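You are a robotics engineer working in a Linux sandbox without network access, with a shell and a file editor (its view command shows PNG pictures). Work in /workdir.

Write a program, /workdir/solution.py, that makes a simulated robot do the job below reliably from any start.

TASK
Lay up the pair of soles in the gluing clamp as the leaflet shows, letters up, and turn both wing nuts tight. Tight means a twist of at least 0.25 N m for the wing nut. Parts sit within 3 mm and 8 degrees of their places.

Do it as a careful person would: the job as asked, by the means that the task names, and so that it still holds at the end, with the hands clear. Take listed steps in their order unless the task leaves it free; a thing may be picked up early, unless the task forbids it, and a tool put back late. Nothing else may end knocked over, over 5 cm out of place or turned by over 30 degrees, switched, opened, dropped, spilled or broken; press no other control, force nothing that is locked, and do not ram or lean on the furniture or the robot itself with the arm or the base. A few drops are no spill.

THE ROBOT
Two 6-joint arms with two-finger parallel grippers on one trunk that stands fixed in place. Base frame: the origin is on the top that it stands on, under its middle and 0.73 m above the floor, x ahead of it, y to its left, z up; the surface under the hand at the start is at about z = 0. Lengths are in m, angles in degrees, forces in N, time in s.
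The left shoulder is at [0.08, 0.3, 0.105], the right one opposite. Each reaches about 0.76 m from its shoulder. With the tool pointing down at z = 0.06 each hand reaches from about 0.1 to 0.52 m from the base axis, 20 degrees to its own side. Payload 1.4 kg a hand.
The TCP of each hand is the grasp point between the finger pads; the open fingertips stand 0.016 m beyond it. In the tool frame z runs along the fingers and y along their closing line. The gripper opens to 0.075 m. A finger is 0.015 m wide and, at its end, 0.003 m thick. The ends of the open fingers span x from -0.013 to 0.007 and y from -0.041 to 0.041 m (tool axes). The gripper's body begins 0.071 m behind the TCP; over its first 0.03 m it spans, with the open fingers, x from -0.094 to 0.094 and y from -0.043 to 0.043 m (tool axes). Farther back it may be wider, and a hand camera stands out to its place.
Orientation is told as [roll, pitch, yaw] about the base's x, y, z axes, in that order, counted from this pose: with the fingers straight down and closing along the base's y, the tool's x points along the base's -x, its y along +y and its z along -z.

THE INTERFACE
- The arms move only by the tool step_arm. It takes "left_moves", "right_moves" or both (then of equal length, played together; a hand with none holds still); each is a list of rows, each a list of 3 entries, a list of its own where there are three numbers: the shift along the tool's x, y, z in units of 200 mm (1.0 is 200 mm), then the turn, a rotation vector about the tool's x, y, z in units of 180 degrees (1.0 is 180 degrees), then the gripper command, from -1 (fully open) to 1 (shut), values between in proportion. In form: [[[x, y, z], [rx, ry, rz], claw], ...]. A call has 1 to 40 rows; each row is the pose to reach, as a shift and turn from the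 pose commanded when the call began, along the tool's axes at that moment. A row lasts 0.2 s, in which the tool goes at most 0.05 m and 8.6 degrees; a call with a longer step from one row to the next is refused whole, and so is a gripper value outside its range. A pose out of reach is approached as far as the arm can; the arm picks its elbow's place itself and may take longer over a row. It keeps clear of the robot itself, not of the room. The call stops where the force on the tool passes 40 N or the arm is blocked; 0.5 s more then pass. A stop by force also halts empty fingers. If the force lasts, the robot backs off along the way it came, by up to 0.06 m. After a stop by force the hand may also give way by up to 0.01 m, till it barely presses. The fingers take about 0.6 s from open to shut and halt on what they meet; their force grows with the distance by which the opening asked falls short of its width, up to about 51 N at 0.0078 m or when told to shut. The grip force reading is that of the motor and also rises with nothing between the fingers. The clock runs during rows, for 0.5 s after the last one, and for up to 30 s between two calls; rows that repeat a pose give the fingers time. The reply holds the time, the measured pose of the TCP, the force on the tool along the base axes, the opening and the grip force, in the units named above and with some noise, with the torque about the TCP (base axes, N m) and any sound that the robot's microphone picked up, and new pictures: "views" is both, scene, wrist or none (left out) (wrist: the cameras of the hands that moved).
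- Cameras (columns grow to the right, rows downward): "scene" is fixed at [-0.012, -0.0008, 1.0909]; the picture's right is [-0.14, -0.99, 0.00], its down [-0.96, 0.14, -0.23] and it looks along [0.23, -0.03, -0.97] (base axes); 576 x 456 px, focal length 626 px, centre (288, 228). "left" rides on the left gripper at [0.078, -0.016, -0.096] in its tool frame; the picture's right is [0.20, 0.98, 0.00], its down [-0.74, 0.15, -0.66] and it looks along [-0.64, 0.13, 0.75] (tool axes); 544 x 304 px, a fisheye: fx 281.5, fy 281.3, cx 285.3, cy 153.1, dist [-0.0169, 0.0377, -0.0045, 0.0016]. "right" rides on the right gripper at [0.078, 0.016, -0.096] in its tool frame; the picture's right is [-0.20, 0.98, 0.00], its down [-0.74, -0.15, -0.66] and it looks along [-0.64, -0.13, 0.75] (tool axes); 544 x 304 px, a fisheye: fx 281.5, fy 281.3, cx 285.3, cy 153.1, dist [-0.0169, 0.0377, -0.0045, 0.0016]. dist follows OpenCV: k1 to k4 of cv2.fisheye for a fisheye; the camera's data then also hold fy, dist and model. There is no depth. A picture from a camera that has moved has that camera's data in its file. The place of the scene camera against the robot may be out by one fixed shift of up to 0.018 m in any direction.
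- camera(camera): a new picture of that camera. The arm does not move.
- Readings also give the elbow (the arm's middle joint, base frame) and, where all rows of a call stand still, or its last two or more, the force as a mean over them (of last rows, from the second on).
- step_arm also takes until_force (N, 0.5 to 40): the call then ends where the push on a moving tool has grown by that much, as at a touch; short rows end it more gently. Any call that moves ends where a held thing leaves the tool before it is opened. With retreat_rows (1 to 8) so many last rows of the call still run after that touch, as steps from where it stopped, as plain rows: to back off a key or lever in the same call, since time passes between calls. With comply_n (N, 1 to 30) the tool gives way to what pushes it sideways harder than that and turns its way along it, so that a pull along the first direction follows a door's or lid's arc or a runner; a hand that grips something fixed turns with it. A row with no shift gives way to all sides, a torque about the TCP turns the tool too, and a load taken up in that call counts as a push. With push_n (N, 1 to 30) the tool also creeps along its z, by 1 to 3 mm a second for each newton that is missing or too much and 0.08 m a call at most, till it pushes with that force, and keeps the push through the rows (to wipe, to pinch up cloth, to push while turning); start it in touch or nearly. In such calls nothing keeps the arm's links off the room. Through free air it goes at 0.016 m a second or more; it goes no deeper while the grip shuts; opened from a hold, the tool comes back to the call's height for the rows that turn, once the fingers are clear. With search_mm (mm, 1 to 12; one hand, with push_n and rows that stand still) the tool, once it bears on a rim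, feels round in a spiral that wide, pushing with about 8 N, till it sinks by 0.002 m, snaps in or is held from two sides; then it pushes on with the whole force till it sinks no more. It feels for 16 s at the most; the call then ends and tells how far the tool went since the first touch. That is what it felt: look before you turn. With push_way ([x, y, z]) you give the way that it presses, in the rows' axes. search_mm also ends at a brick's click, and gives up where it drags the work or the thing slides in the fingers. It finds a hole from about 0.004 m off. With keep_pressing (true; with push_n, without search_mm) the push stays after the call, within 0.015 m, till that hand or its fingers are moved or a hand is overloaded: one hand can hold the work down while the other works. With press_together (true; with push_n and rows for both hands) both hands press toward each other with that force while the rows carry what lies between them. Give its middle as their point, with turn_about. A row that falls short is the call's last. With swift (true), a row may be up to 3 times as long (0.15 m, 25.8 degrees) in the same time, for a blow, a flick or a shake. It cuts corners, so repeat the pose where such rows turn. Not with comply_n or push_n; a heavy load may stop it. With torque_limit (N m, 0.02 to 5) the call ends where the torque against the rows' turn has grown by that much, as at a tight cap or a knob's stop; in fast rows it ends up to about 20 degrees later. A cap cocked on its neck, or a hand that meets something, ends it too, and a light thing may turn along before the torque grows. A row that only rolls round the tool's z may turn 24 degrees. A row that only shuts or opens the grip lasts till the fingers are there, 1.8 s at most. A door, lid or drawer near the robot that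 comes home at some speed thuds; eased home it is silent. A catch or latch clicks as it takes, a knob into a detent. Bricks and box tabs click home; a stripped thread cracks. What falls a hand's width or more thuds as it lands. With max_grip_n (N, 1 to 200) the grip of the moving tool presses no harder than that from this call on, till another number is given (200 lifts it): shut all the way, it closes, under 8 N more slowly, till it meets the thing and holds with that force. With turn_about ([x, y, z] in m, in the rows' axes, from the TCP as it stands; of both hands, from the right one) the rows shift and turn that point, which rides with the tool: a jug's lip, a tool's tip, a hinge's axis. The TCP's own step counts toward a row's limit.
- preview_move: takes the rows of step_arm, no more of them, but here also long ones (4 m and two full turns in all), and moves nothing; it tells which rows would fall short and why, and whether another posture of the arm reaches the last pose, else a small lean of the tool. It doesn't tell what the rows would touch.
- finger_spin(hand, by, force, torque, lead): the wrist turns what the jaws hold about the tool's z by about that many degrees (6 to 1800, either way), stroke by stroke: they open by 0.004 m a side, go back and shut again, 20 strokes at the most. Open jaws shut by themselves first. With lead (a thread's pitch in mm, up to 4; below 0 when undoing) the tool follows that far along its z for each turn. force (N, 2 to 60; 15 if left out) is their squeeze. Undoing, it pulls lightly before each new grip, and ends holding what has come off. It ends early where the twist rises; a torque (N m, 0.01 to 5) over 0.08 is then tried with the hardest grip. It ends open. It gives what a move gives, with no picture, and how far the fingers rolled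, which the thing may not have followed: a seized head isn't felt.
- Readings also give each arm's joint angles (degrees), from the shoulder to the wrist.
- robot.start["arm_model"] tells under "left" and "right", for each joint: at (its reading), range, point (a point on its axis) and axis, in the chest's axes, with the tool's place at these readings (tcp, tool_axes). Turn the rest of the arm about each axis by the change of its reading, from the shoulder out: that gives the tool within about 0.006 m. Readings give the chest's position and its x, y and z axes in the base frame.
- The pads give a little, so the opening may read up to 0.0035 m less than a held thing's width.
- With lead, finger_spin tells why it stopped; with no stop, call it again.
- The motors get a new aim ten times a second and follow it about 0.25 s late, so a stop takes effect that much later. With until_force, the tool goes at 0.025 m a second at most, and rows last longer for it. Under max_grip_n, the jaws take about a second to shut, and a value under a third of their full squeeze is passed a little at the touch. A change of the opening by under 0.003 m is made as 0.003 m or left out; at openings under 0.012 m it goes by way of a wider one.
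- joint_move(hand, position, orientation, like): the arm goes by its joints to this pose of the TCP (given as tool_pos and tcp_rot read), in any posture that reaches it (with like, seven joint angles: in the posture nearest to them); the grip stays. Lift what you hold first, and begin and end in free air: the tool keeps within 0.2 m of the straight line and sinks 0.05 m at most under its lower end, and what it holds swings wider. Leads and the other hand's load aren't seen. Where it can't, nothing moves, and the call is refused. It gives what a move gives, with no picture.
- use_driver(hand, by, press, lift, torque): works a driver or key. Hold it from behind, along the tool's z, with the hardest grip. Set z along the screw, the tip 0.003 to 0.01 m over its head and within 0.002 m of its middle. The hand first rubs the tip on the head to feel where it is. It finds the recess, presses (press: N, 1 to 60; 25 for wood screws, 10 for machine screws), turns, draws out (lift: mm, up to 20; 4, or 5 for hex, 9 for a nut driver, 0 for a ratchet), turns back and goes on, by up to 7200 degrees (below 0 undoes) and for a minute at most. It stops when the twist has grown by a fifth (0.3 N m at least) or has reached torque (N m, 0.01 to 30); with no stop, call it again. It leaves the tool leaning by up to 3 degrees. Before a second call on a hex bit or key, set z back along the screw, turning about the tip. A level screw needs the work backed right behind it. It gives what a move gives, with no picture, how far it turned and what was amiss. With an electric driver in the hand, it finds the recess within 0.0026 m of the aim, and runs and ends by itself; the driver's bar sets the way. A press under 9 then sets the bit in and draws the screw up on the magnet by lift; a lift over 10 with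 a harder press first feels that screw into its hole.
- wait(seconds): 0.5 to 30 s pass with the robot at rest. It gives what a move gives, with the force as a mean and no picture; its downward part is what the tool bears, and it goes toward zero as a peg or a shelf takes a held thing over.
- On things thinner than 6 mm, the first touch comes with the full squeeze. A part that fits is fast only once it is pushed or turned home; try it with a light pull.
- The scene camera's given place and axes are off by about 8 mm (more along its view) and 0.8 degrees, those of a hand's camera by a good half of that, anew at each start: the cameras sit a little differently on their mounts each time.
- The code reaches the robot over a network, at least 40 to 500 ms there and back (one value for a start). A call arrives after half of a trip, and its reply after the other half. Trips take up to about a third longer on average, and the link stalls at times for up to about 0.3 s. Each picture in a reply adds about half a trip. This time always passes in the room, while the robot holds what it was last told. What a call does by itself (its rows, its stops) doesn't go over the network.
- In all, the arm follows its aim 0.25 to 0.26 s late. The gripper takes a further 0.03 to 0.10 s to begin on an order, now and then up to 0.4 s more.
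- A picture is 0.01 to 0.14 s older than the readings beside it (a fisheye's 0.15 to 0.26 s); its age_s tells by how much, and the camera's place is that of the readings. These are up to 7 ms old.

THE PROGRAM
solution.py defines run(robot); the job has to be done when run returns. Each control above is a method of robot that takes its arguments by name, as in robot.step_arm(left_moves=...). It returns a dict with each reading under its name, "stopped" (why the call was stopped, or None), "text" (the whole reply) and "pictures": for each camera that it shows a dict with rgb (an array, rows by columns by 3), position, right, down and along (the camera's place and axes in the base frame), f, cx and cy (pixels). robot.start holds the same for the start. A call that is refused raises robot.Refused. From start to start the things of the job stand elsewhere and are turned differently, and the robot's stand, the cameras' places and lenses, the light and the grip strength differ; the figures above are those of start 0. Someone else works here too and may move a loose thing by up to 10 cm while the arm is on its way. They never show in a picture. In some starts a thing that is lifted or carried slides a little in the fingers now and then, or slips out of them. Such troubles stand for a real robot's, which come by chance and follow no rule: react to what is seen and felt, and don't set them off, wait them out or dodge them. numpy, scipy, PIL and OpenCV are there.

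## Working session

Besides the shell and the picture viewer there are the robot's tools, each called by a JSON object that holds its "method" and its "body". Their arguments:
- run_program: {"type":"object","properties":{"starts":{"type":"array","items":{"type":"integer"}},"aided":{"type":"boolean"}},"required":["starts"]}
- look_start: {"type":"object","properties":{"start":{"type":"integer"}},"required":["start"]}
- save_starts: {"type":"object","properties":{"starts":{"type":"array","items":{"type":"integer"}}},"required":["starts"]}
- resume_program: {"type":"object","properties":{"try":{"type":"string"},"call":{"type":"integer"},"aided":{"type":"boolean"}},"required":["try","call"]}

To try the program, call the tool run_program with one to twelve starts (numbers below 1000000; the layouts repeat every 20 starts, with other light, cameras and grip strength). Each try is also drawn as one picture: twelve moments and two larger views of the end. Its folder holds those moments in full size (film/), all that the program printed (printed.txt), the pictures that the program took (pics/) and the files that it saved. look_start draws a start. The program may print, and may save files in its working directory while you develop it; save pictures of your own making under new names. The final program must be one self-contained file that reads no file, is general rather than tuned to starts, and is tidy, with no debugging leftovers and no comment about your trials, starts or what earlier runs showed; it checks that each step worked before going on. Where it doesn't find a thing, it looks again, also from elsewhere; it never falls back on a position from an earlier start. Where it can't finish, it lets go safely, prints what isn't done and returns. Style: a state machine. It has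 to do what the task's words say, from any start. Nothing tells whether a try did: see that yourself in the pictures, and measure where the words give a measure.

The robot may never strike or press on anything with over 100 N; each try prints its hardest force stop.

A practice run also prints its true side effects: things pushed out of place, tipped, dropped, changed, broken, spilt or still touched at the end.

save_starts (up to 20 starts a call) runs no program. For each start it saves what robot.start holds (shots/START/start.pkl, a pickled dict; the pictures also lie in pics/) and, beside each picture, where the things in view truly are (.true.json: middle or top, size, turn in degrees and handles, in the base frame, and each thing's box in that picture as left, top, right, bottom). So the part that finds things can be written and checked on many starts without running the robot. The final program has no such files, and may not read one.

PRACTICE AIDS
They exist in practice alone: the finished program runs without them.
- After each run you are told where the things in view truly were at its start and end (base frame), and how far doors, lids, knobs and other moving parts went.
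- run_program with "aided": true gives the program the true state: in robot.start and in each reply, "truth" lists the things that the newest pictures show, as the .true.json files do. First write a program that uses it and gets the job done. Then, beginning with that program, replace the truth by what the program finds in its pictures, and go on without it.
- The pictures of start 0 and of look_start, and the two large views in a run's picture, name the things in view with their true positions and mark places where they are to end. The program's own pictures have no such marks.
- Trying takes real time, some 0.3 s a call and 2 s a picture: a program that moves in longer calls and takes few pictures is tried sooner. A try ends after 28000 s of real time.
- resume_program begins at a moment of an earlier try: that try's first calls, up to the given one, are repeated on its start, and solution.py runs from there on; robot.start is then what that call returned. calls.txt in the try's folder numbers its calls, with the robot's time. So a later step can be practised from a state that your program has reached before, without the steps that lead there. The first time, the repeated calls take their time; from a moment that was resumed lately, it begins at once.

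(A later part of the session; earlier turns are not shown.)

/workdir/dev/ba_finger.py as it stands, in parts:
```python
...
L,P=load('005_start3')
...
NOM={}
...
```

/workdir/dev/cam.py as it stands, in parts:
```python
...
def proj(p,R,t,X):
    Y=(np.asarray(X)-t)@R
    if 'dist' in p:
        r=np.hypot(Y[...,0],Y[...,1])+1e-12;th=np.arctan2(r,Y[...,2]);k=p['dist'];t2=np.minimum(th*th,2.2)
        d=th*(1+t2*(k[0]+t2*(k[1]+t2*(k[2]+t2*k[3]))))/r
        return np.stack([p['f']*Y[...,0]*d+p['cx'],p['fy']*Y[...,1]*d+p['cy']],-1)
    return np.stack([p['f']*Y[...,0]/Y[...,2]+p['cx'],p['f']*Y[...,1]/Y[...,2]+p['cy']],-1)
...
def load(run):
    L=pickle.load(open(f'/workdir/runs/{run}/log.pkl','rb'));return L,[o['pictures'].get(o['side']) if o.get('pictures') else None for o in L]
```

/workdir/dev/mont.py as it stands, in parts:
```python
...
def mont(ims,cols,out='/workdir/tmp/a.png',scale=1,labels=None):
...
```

View /workdir/tmp/a.png

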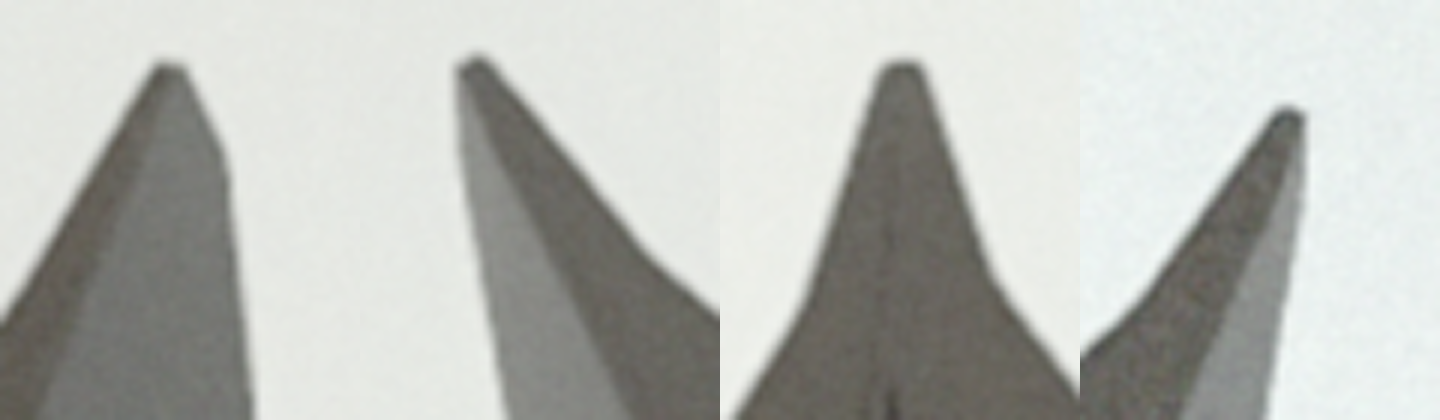

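```bash
cd /workdir; cat >> dev/ba_finger.py <<'EOF'
V=np.array([(-45,0,-48),(-5,0,13),(6,0,15),(6,2,15),(7,7,-15),(8,25,-56),(8,25,-64.)])*1e-3
pics=[]  # (cam key, side, pic, width)
for i in range(4,14): pics.append((('r',L[i]['side']),L[i]['side'],P[i],L[i][L[i]['side']+'_width']))
for st in range(20):
    d=pickle.load(open(f'shots/{st}/start.pkl','rb'))
    for side in ['left','right']: pics.append(((st,side) if st!=3 else ('r',side),side,d['pictures'][side],d[side+'_width']))
keys=sorted({p[0] for p in pics},key=str);M={k:np.zeros(6) for k in keys}
SEG=[(0,1,np.linspace(0.05,0.95,14)),(1,2,np.array([.3,.5,.7])),(2,3,np.array([.5])),(3,4,np.linspace(0.12,0.88,7)),(4,5,np.linspace(0.1,0.9,12))]
def pts(V,w):
    X=[];T=[];S=[]
    for s in (1,-1):
        for a,b,u in SEG:
            X.append((V[a]+u[:,None]*(V[b]-V[a])+[0,w/2,0])*[1,s,1]);T.append(np.tile((V[b]-V[a])*[1,s,1]/np.linalg.norm(V[b]-V[a]),(len(u),1)));S+=[s]*len(u)
    return np.vstack(X),np.vstack(T),np.array(S)
def pose(side,x): return NOM[side][0]@Rot.from_rotvec(x[:3],degrees=True).as_matrix(),NOM[side][1]+x[3:]*1e-3
for _,_,p,_ in pics: p['g']=cv2.GaussianBlur(p['rgb'].astype(np.float32).max(2),(0,0),0.6)
def meas(p,R,t,X,T,S,rng,w):
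    uv=proj(p,R,t,X);d=proj(p,R,t,X+T*1e-4)-uv;d/=np.linalg.norm(d,axis=1)[:,None];n=np.c_[d[:,1],-d[:,0]]*S[:,None]
    s=np.arange(-rng-3,rng+3.01,0.25);q=uv[:,None]+s[None,:,None]*n[:,None];pr=map_coordinates(p['g'],[q[...,1],q[...,0]],order=1,mode='nearest')
    r=(pr[:,16:-8]-pr[:,8:-16]);k=(r*(pr[:,:-24]<75)).argmax(1);i=np.arange(len(k));kk=np.clip(k,1,r.shape[1]-2);a,b,c=r[i,kk-1],r[i,kk],r[i,kk+1]
    m=uv+n*(s[12:-12][kk]+0.25*np.clip(0.5*(a-c)/(a-2*b+c-1e-9),-1,1))[:,None]
    ok=(k==kk)&(b>15)&(m[:,1]<272)
    inner=np.abs(X[:,1])<w/2+0.0005;ok&=~inner|(X[:,1]*(X[:,1]-t[1])>0.00002)&(w>0.01)
    return m,n,ok
# coarse
for k in keys:
    best=(-1,)
    _,side,p,w=[q for q in pics if q[0]==k][0];X,T,S=pts(V,w)
    for dx in np.arange(-8,8.1,1):
        for dy in np.arange(-8,8.1,1):
            x=np.array([0,0,0,dx*.77,dy,dx*.64]);m,n,ok=meas(p,*pose(side,x),X,T,S,2,w)
            if ok.sum()>best[0]: best=(ok.sum(),x)
    M[k]=best[1]
from scipy.sparse import lil_matrix
for it,rng in enumerate([10,8,6,4,3,2,2,2]):
    ms=[]
    for k,side,p,w in pics: ms.append(meas(p,*pose(side,M[k]),*pts(V,w),rng,w))
    def un(x): 
        W=x[:18].reshape(6,3)*1e-3;W=W.copy();return np.vstack([W,V[6:]]),{k:x[18+6*j:24+6*j] for j,k in enumerate(keys)}
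    def f(x):
        W,MM=un(x);r=[]
        for (k,side,p,w),(m,n,ok) in zip(pics,ms): r.append(((proj(p,*pose(side,MM[k]),pts(W,w)[0][ok])-m[ok])*n[ok]).sum(1))
        pr=np.concatenate([MM[k]/[.3,.3,.3,2.5,2.5,2.5] for k in keys])*0.15
        return np.concatenate(r+[pr,(W[:6]-V[:6]).ravel()*50,[(W[0,2]+0.048)*1e3,(W[5,2]+0.056)*1e3,W[2,1]*1e3,W[1,1]*1e2,(W[3,0]-W[2,0])*1e3,(W[3,2]-W[2,2])*1e3]])
    s=least_squares(f,np.r_[V[:6].ravel()*1e3,np.concatenate([M[k] for k in keys])],loss='soft_l1',f_scale=max(0.3,rng/8),max_nfev=6)
    V,M=un(s.x);print(it,len(s.fun),np.median(np.abs(s.fun)))
print(V*1000)
for side in ['left','right']:
    A=np.array([M[k] for k in keys if k[1]==side]);print(side,np.median(A,0),A.std(0),M[('r',side)])
pickle.dump((V,M),open('dev/finger.pkl','wb'))
EOF
time python3 dev/ba_finger.py | tail -18
```

```text
(288, 184) [  8.7777 -37.5      9.9917]
0 3456 0.5251053543037645
1 3525 0.22022567920228303
2 3529 0.1838409264310877
3 3519 0.17665820973579932
4 3509 0.1545068057404947
5 3415 0.1400490196024266
6 3314 0.12543088616844256
7 3285 0.12147018951369587
[[-63.9449   3.0161 -48.0022]
 [ -7.2835  -0.4497  14.9733]
 [  3.9062   0.4197  17.2484]
 [  4.9841   2.65    17.0193]
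 [  5.6684   7.2069 -11.4496]
 [  5.7169  25.6765 -55.9977]
 [  8.      25.     -64.    ]]
left [-0.0188 -0.0053  0.0069 -1.1895 -1.4904 -0.1111] [0.2034 0.2939 0.2905 3.2736 2.1896 3.5605] [ 0.0614 -0.5722 -0.228   6.5592 -1.9724 -3.4608]
right [ 0.0572  0.197  -0.014   1.2596 -0.5789  0.425 ] [0.3274 0.3443 0.1856 3.6737 2.6698 4.303 ] [ 0.1752  0.5509  0.2145 -3.9697 -0.6239  3.9209]
real	1m22.456s
user	1m27.152s
sys	0m0.354s
```

```bash
cd /workdir; cat > /tmp/t.py <<'EOF'
import sys; sys.path.insert(0,'/workdir/dev')
from cam import *; from mont import mont
from scipy.optimize import least_squares
L,P=load('004_start3');ctl,poses=pickle.load(open('dev/bed_ba.pkl','rb'))
# side views: rectify on vertical planes through pins/studs
def vplane(i,c,half=0.012,z0=0.005,z1=0.095,res=0.0002):
    R,t=poses[i];d=np.array([c[0]-t[0],c[1]-t[1],0]);d/=np.linalg.norm(d);s=np.cross(d,[0,0,1])
    a=np.arange(-half,half,res);z=np.arange(z1,z0,-res);X=np.array([c[0],c[1],0])+a[None,:,None]*s+z[:,None,None]*np.array([0,0,1])
    uv=proj(P[i],R,t,X).astype(np.float32);im=cv2.remap(P[i]['rgb'],uv[...,0],uv[...,1],cv2.INTER_CUBIC);im=np.clip(im*1.5,0,255).astype(np.uint8)
    for zz in np.arange(0.01,0.095,0.01): im[int((z1-zz)/res),:8]=(255,0,0)
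    for k in range(0,120,10): im[-5:,k]=(255,0,0)
    return im
ims=[vplane(i,c) for i,c in [(10,(-.042,0)),(6,(-.042,0)),(9,(-.042,0)),(13,(.042,0)),(11,(.042,0)),(12,(.042,0)),(6,(.042,0)),(6,(-.077,-.0335)),(6,(-.077,.0335)),(10,(-.077,-.0335)),(13,(.077,.0195)),(13,(.061,-.078)),(12,(.061,.078))]]
mont(ims,13)
EOF
python3 /tmp/t.py
```

```text
(no output)
```

View /workdir/tmp/a.png

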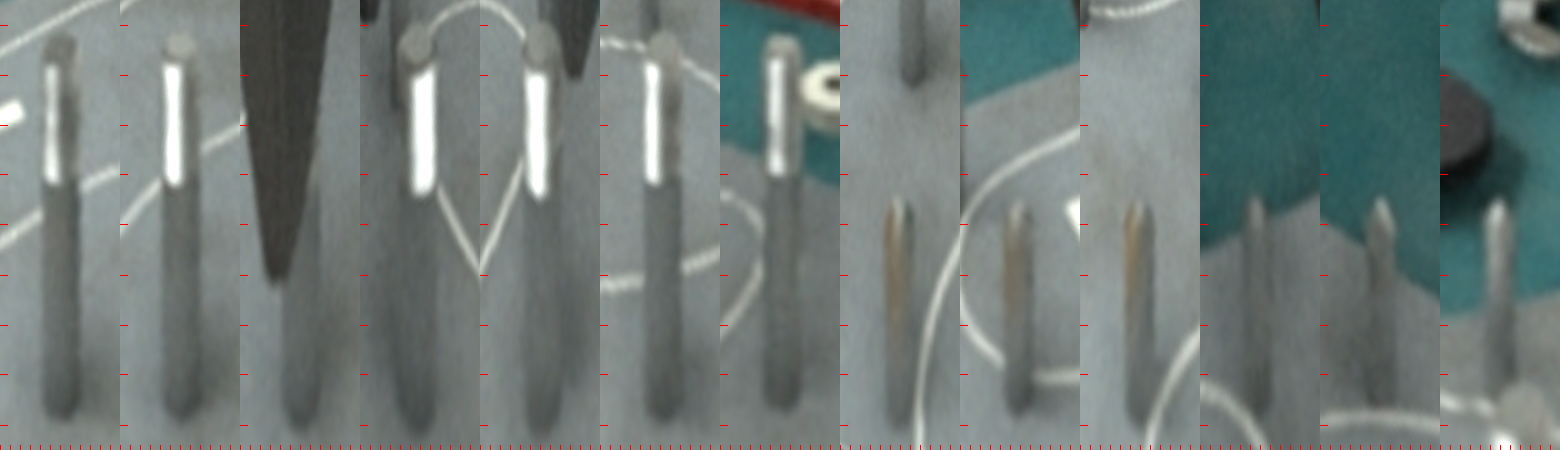

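```bash
cd /workdir; cat > /tmp/t.py <<'EOF'
import sys; sys.path.insert(0,'/workdir/dev')
from cam import *; from mont import mont
ims=[]
for st in range(20):
    d=pickle.load(open(f'shots/{st}/start.pkl','rb'));s=''
    for side in ['left','right']:
        im=d['pictures'][side]['rgb'];f=cv2.GaussianBlur(im.astype(np.float32),(0,0),1);R,G,B=f.transpose(2,0,1)
        def m(k):
            k=cv2.erode(k.astype(np.uint8),np.ones((5,5)))>0
            return '%3d %3d %3d'%tuple(np.median(f[k],0)) if k.sum()>20 else '  -   -   -'
        hp=(im.astype(np.float32)-cv2.GaussianBlur(im.astype(np.float32),(0,0),1.5))[...,1];t=(G>1.25*R)&(B>1.15*R)
        s+=' | teal '+m(t)+' wood '+m((R>1.08*G)&(R<1.7*G)&(G>1.3*B))+' red '+m((R>2*G)&(B<1.2*G))+' n %.1f'%(1.48*np.median(np.abs(hp[t])))
    print('%2d'%st,s); ims.append(d['pictures']['right' if st%2 else 'left']['rgb'])
mont(ims,5,scale=0.55,labels=range(20))
EOF
python3 /tmp/t.py 2>/dev/null
```

```text
 0  | teal  34  63  67 wood  95  80  55 red 105  41  38 n 0.8 | teal  33  61  64 wood  90  74  49 red 103  40  35 n 0.9
 1  | teal  24  46  50 wood  71  57  40 red  90  33  31 n 1.1 | teal  30  54  58 wood  84  67  46 red  93  35  32 n 1.2
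 2  | teal  31  54  54 wood  84  66  42 red 102  38  32 n 2.0 | teal  32  60  59 wood  93  76  48 red  96  38  31 n 0.8
 3  | teal  40  74  76 wood 108  91  61 red 129  51  46 n 2.1 | teal  40  71  71 wood 106  86  55 red 118  46  39 n 1.1
 4  | teal  48  82  86 wood 125 102  71 red 150  61  55 n 0.8 | teal  40  69  72 wood 114  90  61 red 118  45  39 n 2.0
 5  | teal  31  59  66 wood  83  71  52 red 109  45  44 n 1.1 | teal  28  56  63 wood  84  73  53 red  86  35  33 n 1.3
 6  | teal  27  49  50 wood  81  64  41 red  96  35  30 n 1.3 | teal  26  50  51 wood  81  65  43 red  81  30  26 n 2.2
 7  | teal  39  68  69 wood 103  82  55 red 122  47  41 n 1.4 | teal  33  60  61 wood  94  75  49 red  98  37  32 n 1.8
 8  | teal  34  60  62 wood  92  74  50 red 110  43  38 n 1.8 | teal  29  54  56 wood  89  72  47 red  91  35  30 n 1.7
 9  | teal  36  63  62 wood  99  79  51 red 121  47  40 n 1.1 | teal  35  61  62 wood 101  79  51 red  97  36  30 n 0.8
10  | teal  32  57  58 wood  88  70  46 red 104  40  35 n 0.7 | teal  37  66  67 wood 106  85  56 red 106  41  35 n 0.8
11  | teal  29  55  58 wood  80  65  44 red  99  38  34 n 1.9 | teal  29  58  62 wood  87  76  52 red  90  36  33 n 2.0
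12  | teal  37  67  71 wood  98  80  56 red 117  47  42 n 2.4 | teal  37  62  64 wood 106  82  55 red 102  38  34 n 0.8
13  | teal  31  53  52 wood  89  68  42 red 103  38  31 n 1.3 | teal  33  58  56 wood  96  73  45 red 102  36  28 n 1.2
14  | teal  32  55  57 wood  93  73  49 red 101  40  35 n 1.0 | teal  27  52  56 wood  81  67  46 red  86  33  30 n 1.0
15  | teal  35  58  60 wood  91  69  46 red 112  42  37 n 1.2 | teal  33  58  60 wood  95  74  49 red  98  36  31 n 1.2
16  | teal  28  50  50 wood  78  62  40 red  99  36  31 n 1.0 | teal  32  58  57 wood  93  74  47 red  99  37  31 n 1.7
17  | teal  30  59  59 wood  86  73  47 red 101  40  34 n 2.1 | teal  32  63  68 wood  95  82  57 red 104  43  39 n 1.7
18  | teal  48  84  86 wood 123 103  69 red 152  63  56 n 1.3 | teal  36  69  71 wood 105  88  59 red 111  45  39 n 1.2
19  | teal  38  72  75 wood 104  87  60 red 122  49  44 n 1.6 | teal  46  75  78 wood 128  95  65 red 133  48  42 n 0.9
```

View /workdir/tmp/a.png

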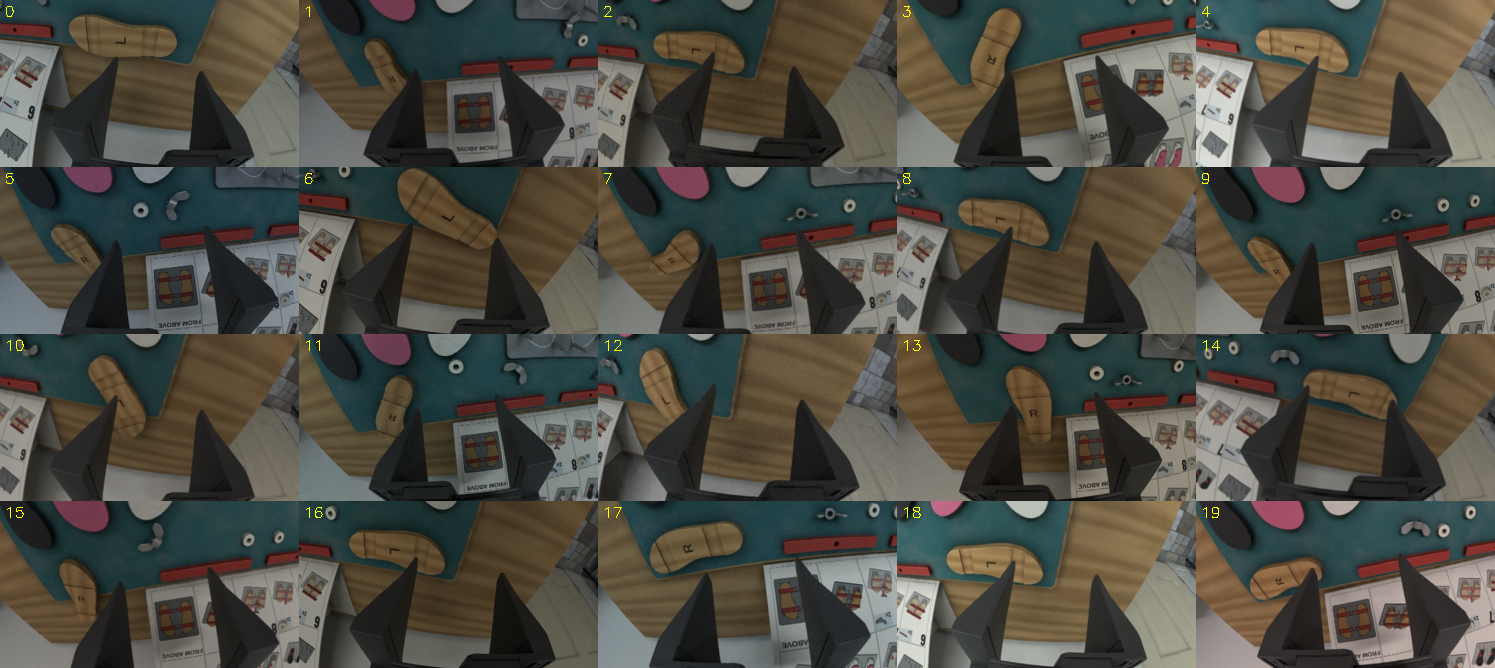

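```bash
cd /workdir; mkdir -p src; python3 - <<'EOF'
import sys; sys.path.insert(0,'/workdir/dev')
import pickle,numpy as np
from scipy.interpolate import CubicSpline
ctl,_=pickle.load(open('dev/bed_ba.pkl','rb'))
c=np.vstack([ctl,ctl[:1]]);s=np.r_[0,np.cumsum(np.linalg.norm(np.diff(c,axis=0),axis=1))];f=CubicSpline(s,c,bc_type='periodic')
d=f(np.linspace(0,s[-1],4000));area=np.sum(d[:-1,0]*d[1:,1]-d[1:,0]*d[:-1,1]);print(area)
print([(round(x*1000,1),round(y*1000-51.8,1)) for x,y in ctl.tolist()])
EOF
cat > src/a_shapes.py <<'EOF'
"""Lay up a pair of soles in the gluing clamp and tighten both wing nuts.

The hand cameras see everything. Known shapes of the parts are matched to the
pictures, and one Kalman filter keeps the parts' poses together with the
errors of the arms and of the camera mounts. A state machine takes the parts
in the leaflet's order and checks each step before it goes on.
Lengths are in metres and angles in degrees.
"""
import itertools

import cv2
import numpy as np
from scipy.interpolate import CubicSpline
from scipy.ndimage import gaussian_filter1d
from scipy.spatial.transform import Rotation

MM = 1e-3
RAD = np.pi / 180


# ---------------------------------------------------------------- frames

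def turn(axis, degrees):
    """A 4 x 4 turn about axis 0, 1 or 2."""
    i, j = (axis + 1) % 3, (axis + 2) % 3
    pose = np.eye(4)
    pose[i, i] = pose[j, j] = np.cos(degrees * RAD)
    pose[j, i] = np.sin(degrees * RAD)
    pose[i, j] = -pose[j, i]
    return pose


def shift(x=0.0, y=0.0, z=0.0):
    pose = np.eye(4)
    pose[:3, 3] = x, y, z
    return pose


def flat(x, y, z, yaw):
    return shift(x, y, z) @ turn(2, yaw)


def inverse(pose):
    back = np.eye(4)
    back[:3, :3] = pose[:3, :3].T
    back[:3, 3] = -pose[:3, :3].T @ pose[:3, 3]
    return back


def carry(pose, points):
    return np.asarray(points) @ pose[:3, :3].T + pose[:3, 3]


def nudged(pose, step):
    """The pose shifted by step[:3] and turned about its origin by step[3:]."""
    moved = shift(*(pose[:3, 3] + step[:3]))
    moved[:3, :3] = cv2.Rodrigues(np.asarray(step[3:], float) * RAD)[0] @ pose[:3, :3]
    return moved


def between(start, end):
    """The step with which nudged() takes start to end."""
    spin = Rotation.from_matrix(end[:3, :3] @ start[:3, :3].T).as_rotvec(degrees=True)
    return np.r_[end[:3, 3] - start[:3, 3], spin]


def heading(pose):
    return np.arctan2(pose[1, 0], pose[0, 0]) / RAD


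def tilt(pose):
    return np.arccos(np.clip(pose[2, 2], -1, 1)) / RAD


def wrap(degrees, period=360):
    return (degrees + period / 2) % period - period / 2


def length(vectors):
    return np.linalg.norm(vectors, axis=-1)


def unit(vectors):
    return vectors / (length(vectors)[..., None] + 1e-12)


def twists(axes, point):
    """World twists of shifts along the axes and of turns about them at a point."""
    columns = np.zeros((6, 6))
    columns[:3, :3] = axes
    columns[:3, 3:] = np.cross(point, axes.T).T * RAD
    columns[3:, 3:] = axes * RAD
    return columns


# ---------------------------------------------------------------- shapes

# Colour of an upward face and how much its brightness varies.
COLOURS = {
    "mat": ((33, 60, 62), 0.18), "table": ((100, 78, 50), 0.22),
    "steel": ((90, 94, 93), 0.2), "metal": ((85, 87, 85), 0.7),
    "black": ((36, 36, 36), 0.22), "white": ((140, 140, 134), 0.18),
    "pink": ((130, 62, 86), 0.18), "wood": ((118, 90, 53), 0.18),
    "red": ((105, 40, 35), 0.18), "paper": ((130, 130, 125), 0.6),
}

TABLE_Z, BOARD_Z, BATTEN_Z = 0.0, 10 * MM, 17 * MM
BOARD_SIZE = np.array([330, 880]) * MM
PLATE, PIN_TOP, STUD_TOP = 8 * MM, 47 * MM, 78 * MM
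STUD_X, SOLE_Y, GROOVE_DEPTH = 42 * MM, 51.8 * MM, 3 * MM
THICKNESS = {"outsole": 8 * MM, "midsole": 10 * MM, "footbed": 8 * MM, "pad": 17 * MM,
             "bar": 10 * MM, "washer": 8 * MM}
PINS = np.array([(77, 19.5), (61, 78), (-77, 33.5), (-77, 73.5)]) * MM
LEFT_SOLE = np.array(@SOLE@) * MM
WING = np.array([(7, 1), (16, 4), (24.5, 12), (24.5, 20), (21, 23), (15, 22), (7, 10)]) * MM


def sole_outline(side, count=64):
    """Anticlockwise outline with the toe toward +x; side is 1 for left, -1 for right."""
    ring = np.vstack([LEFT_SOLE, LEFT_SOLE[:1]])
    run = np.r_[0, np.cumsum(length(np.diff(ring, axis=0)))]
    points = CubicSpline(run, ring, bc_type="periodic")(np.arange(count) * run[-1] / count)
    return (points * [1, side])[::side]


def circle(radius, middle=(0, 0), count=20):
    angles = np.arange(count) * 2 * np.pi / count
    return np.c_[np.cos(angles), np.sin(angles)] * radius / np.cos(np.pi / count) + middle


def oblong(size, corner=0.5 * MM):
    angles = np.linspace(0, 90, 5 if corner > MM else 2)
    arcs = [np.c_[np.cos((angles + 90 * k) * RAD), np.sin((angles + 90 * k) * RAD)] * corner
            + (np.divide(size, 2) - corner) * signs
            for k, signs in enumerate([(1, 1), (-1, 1), (-1, -1), (1, -1)])]
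    return np.vstack(arcs)


def slab(ring, low, high):
    """The part of an outline between two values of x."""
    kept = []
    for a, b in zip(ring, np.roll(ring, -1, axis=0)):
        if low <= a[0] <= high:
            kept.append(a)
        kept += [a + (b - a) * (x - a[0]) / (b[0] - a[0]) for x in (low, high)
                 if (a[0] - x) * (b[0] - x) < 0]
    return np.array(kept)


def spread(ring, step):
    """Points about `step` apart on a closed outline, with their directions."""
    sides = np.roll(ring, -1, axis=0) - ring
    counts = np.round(length(sides) / step).astype(int)
    counts[(counts == 0) & (length(sides) > 1.2 * MM)] = 1
    points = [a + side * (k + 0.5) / n for a, side, n in zip(ring, sides, counts) for k in range(n)]
    return np.array(points), np.repeat(unit(sides), counts, axis=0)


class Prism:
    """An outline, with holes running clockwise, drawn out along z."""

    def __init__(self, rings, low, high, colour, wall=None, place=None, step=5 * MM):
        self.rings, self.low, self.high = rings, low, high
        self.colour, self.wall = colour, wall or colour
        self.place = np.eye(4) if place is None else place
        self.corners = np.vstack(rings)
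        self.sides = np.vstack([np.roll(r, -1, axis=0) - r for r in rings])
        self.before = np.vstack([r - np.roll(r, 1, axis=0) for r in rings])
        self.points, self.ways = map(np.vstack, zip(*(spread(r, step) for r in rings)))
        self.box = np.array([[*self.corners.min(0), low], [*self.corners.max(0), high]])

    def edges(self, eye):
        """Points and directions of the edges that may show from the eye."""
        def facing(points, ways):
            return ways[:, 1] * (eye[0] - points[:, 0]) > ways[:, 0] * (eye[1] - points[:, 1])

        walls = facing(self.points, self.ways)
        points, ways = [], []
        for z, shown in ((self.high, walls | (eye[2] > self.high)), (self.low, walls | (eye[2] < self.low))):
            points.append(np.c_[self.points[shown], np.full(shown.sum(), z)])
            ways.append(np.c_[self.ways[shown], np.zeros(shown.sum())])
        rims = self.corners[facing(self.corners, self.sides) != facing(self.corners, self.before)]
        for z in np.arange(self.low + 3 * MM, self.high - 2 * MM, 4 * MM):
            points.append(np.c_[rims, np.full(len(rims), z)])
            ways.append(np.tile([0, 0, 1.0], (len(rims), 1)))
        return np.vstack(points), np.vstack(ways)

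    def hit(self, eye, rays):
        """Indices of the rays that meet the prism, their range, and whether on a wall."""
        rays = np.where(np.abs(rays) < 1e-9, 1e-9, rays)
        planes = (self.box[:, None] - eye) / rays
        enter, leave = planes.min(0), planes.max(0)
        near = np.flatnonzero(np.maximum(enter.max(1), 0) < leave.min(1))
        rays, enter, leave = rays[near], enter[near, 2:], leave[near, 2:]
        offset = self.corners - eye[:2]
        cross = rays[:, :1] * self.sides[:, 1] - rays[:, 1:2] * self.sides[:, 0] + 1e-15
        share = (offset[:, 0] * rays[:, 1:2] - offset[:, 1] * rays[:, :1]) / cross
        reach = (offset[:, 0] * self.sides[:, 1] - offset[:, 1] * self.sides[:, 0]) / cross
        reach = np.where((share >= 0) & (share < 1), reach, np.inf)
        on_face = (reach < enter).sum(1) % 2 == 1
        walls = np.where((reach >= np.maximum(enter, 0)) & (reach < leave), reach, np.inf)
        return near, np.where(on_face, enter[:, 0], walls.min(1, initial=np.inf)), ~on_face

    def distance(self, points):
        """Signed distance of points from the prism, holes left aside."""
        ring = self.rings[0]
        sides = self.sides[:len(ring)]
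        offset = points[:, None, :2] - ring
        share = np.clip((offset * sides).sum(2) / (sides ** 2).sum(1), 0, 1)
        across = length(offset - share[..., None] * sides).min(1)
        spans = (offset[..., 1] >= 0) != (offset[..., 1] >= sides[:, 1])
        ahead = offset[..., 0] < offset[..., 1] * sides[:, 0] / (sides[:, 1] + 1e-15)
        across[(spans & ahead).sum(1) % 2 == 1] *= -1
        along = np.maximum(self.low - points[:, 2], points[:, 2] - self.high)
        outside = np.hypot(np.maximum(across, 0), np.maximum(along, 0))
        return outside + np.minimum(np.maximum(across, along), 0)


def build(kind, side):
    """The prisms of a thing, whose origin is the middle of its underside."""
    if kind == "board":
        return [Prism([oblong(BOARD_SIZE, 6 * MM)], 0, BOARD_Z, "mat", "table", step=12 * MM)]
    if kind == "bed":
        pins = [Prism([circle(3 * MM, pin * [1, y], 12)], PLATE, PIN_TOP - 3 * MM, "metal")
                for pin in PINS for y in (1, -1)]
        studs = [Prism([circle(4 * MM, (x, 0), 16)], PLATE, STUD_TOP - 0.5 * MM, "metal")
                 for x in (STUD_X, -STUD_X)]
        return [Prism([oblong((0.2, 0.2), 8 * MM)], 0, PLATE, "steel", step=4 * MM)] + pins + studs
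    if kind == "nut":
        hub = Prism([circle(8.5 * MM), circle(3.5 * MM, count=12)[::-1]], 0, 11 * MM, "metal", step=2 * MM)
        return [hub] + [Prism([WING], -1.7 * MM, 1.7 * MM, "metal", place=turn(2, yaw) @ turn(0, 90),
                              step=2 * MM) for yaw in (0, 180)]
    high = THICKNESS[kind]
    hole = circle(4.5 * MM, count=16)[::-1]
    if kind == "washer":
        return [Prism([circle(11 * MM, count=32), hole], 0, high, "white", step=2 * MM)]
    if kind == "bar":
        return [Prism([oblong((170 * MM, 20 * MM)), hole], 0, high, "red", step=3 * MM)]
    ring = sole_outline(side)
    if kind == "pad":
        inner, outer = STUD_X - 10.5 * MM, STUD_X + 10.5 * MM
        return [Prism([ring], 0, high - GROOVE_DEPTH, "wood")] + [
            Prism([slab(ring, *span)], high - GROOVE_DEPTH, high, "wood")
            for span in ((-1, -outer), (-inner, inner), (outer, 1))]
    return [Prism([ring], 0, high, {"outsole": "black", "midsole": "white", "footbed": "pink"}[kind])]


class Body:
    """A thing with a pose in the frame of its parent: the room, the bed or a hand."""

    def __init__(self, name, kind, side=0):
        self.name, self.kind, self.side = name, kind, side
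        self.prisms = build(kind, side)
        self.parent = self.local = self.slot = None

    @property
    def pose(self):
        return self.local if self.parent is None else self.parent.pose @ self.local

    def motion(self, size):
        """The body's world twist for each entry of the filter's state."""
        columns = np.zeros((6, size)) if self.parent is None else self.parent.motion(size)
        axes = np.eye(3) if self.parent is None else self.parent.pose[:3, :3]
        columns[:, self.slot] = twists(axes, self.pose[:3, 3])
        return columns

    def solids(self, pose=None):
        pose = self.pose if pose is None else pose
        return [(prism, pose @ prism.place) for prism in self.prisms]


EOF
```

```text
0.016397361304334966
[(82.9, -16.1), (82.5, -7.3), (79.3, 1.1), (74.5, 8.6), (68.7, 15.4), (61.9, 21.2), (54.2, 25.8), (46.0, 29.3), (37.4, 31.6), (28.6, 33.0), (19.6, 33.3), (10.7, 32.9), (1.8, 31.9), (-7.0, 30.6), (-15.9, 29.3), (-24.8, 28.3), (-33.6, 27.3), (-42.6, 26.7), (-51.5, 26.4), (-60.4, 25.3), (-68.9, 22.6), (-76.0, 17.3), (-80.8, 9.8), (-82.5, 1.1), (-80.4, -7.6), (-75.1, -14.7), (-67.5, -19.4), (-58.9, -21.5), (-50.0, -21.7), (-41.0, -21.0), (-32.2, -19.8), (-23.3, -18.9), (-14.4, -18.7), (-5.5, -19.7), (3.2, -21.7), (11.8, -24.3), (20.3, -27.1), (28.8, -29.8), (37.5, -31.9), (46.3, -33.0), (55.3, -33.4), (64.2, -32.6), (72.7, -29.9), (79.5, -24.3)]
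```

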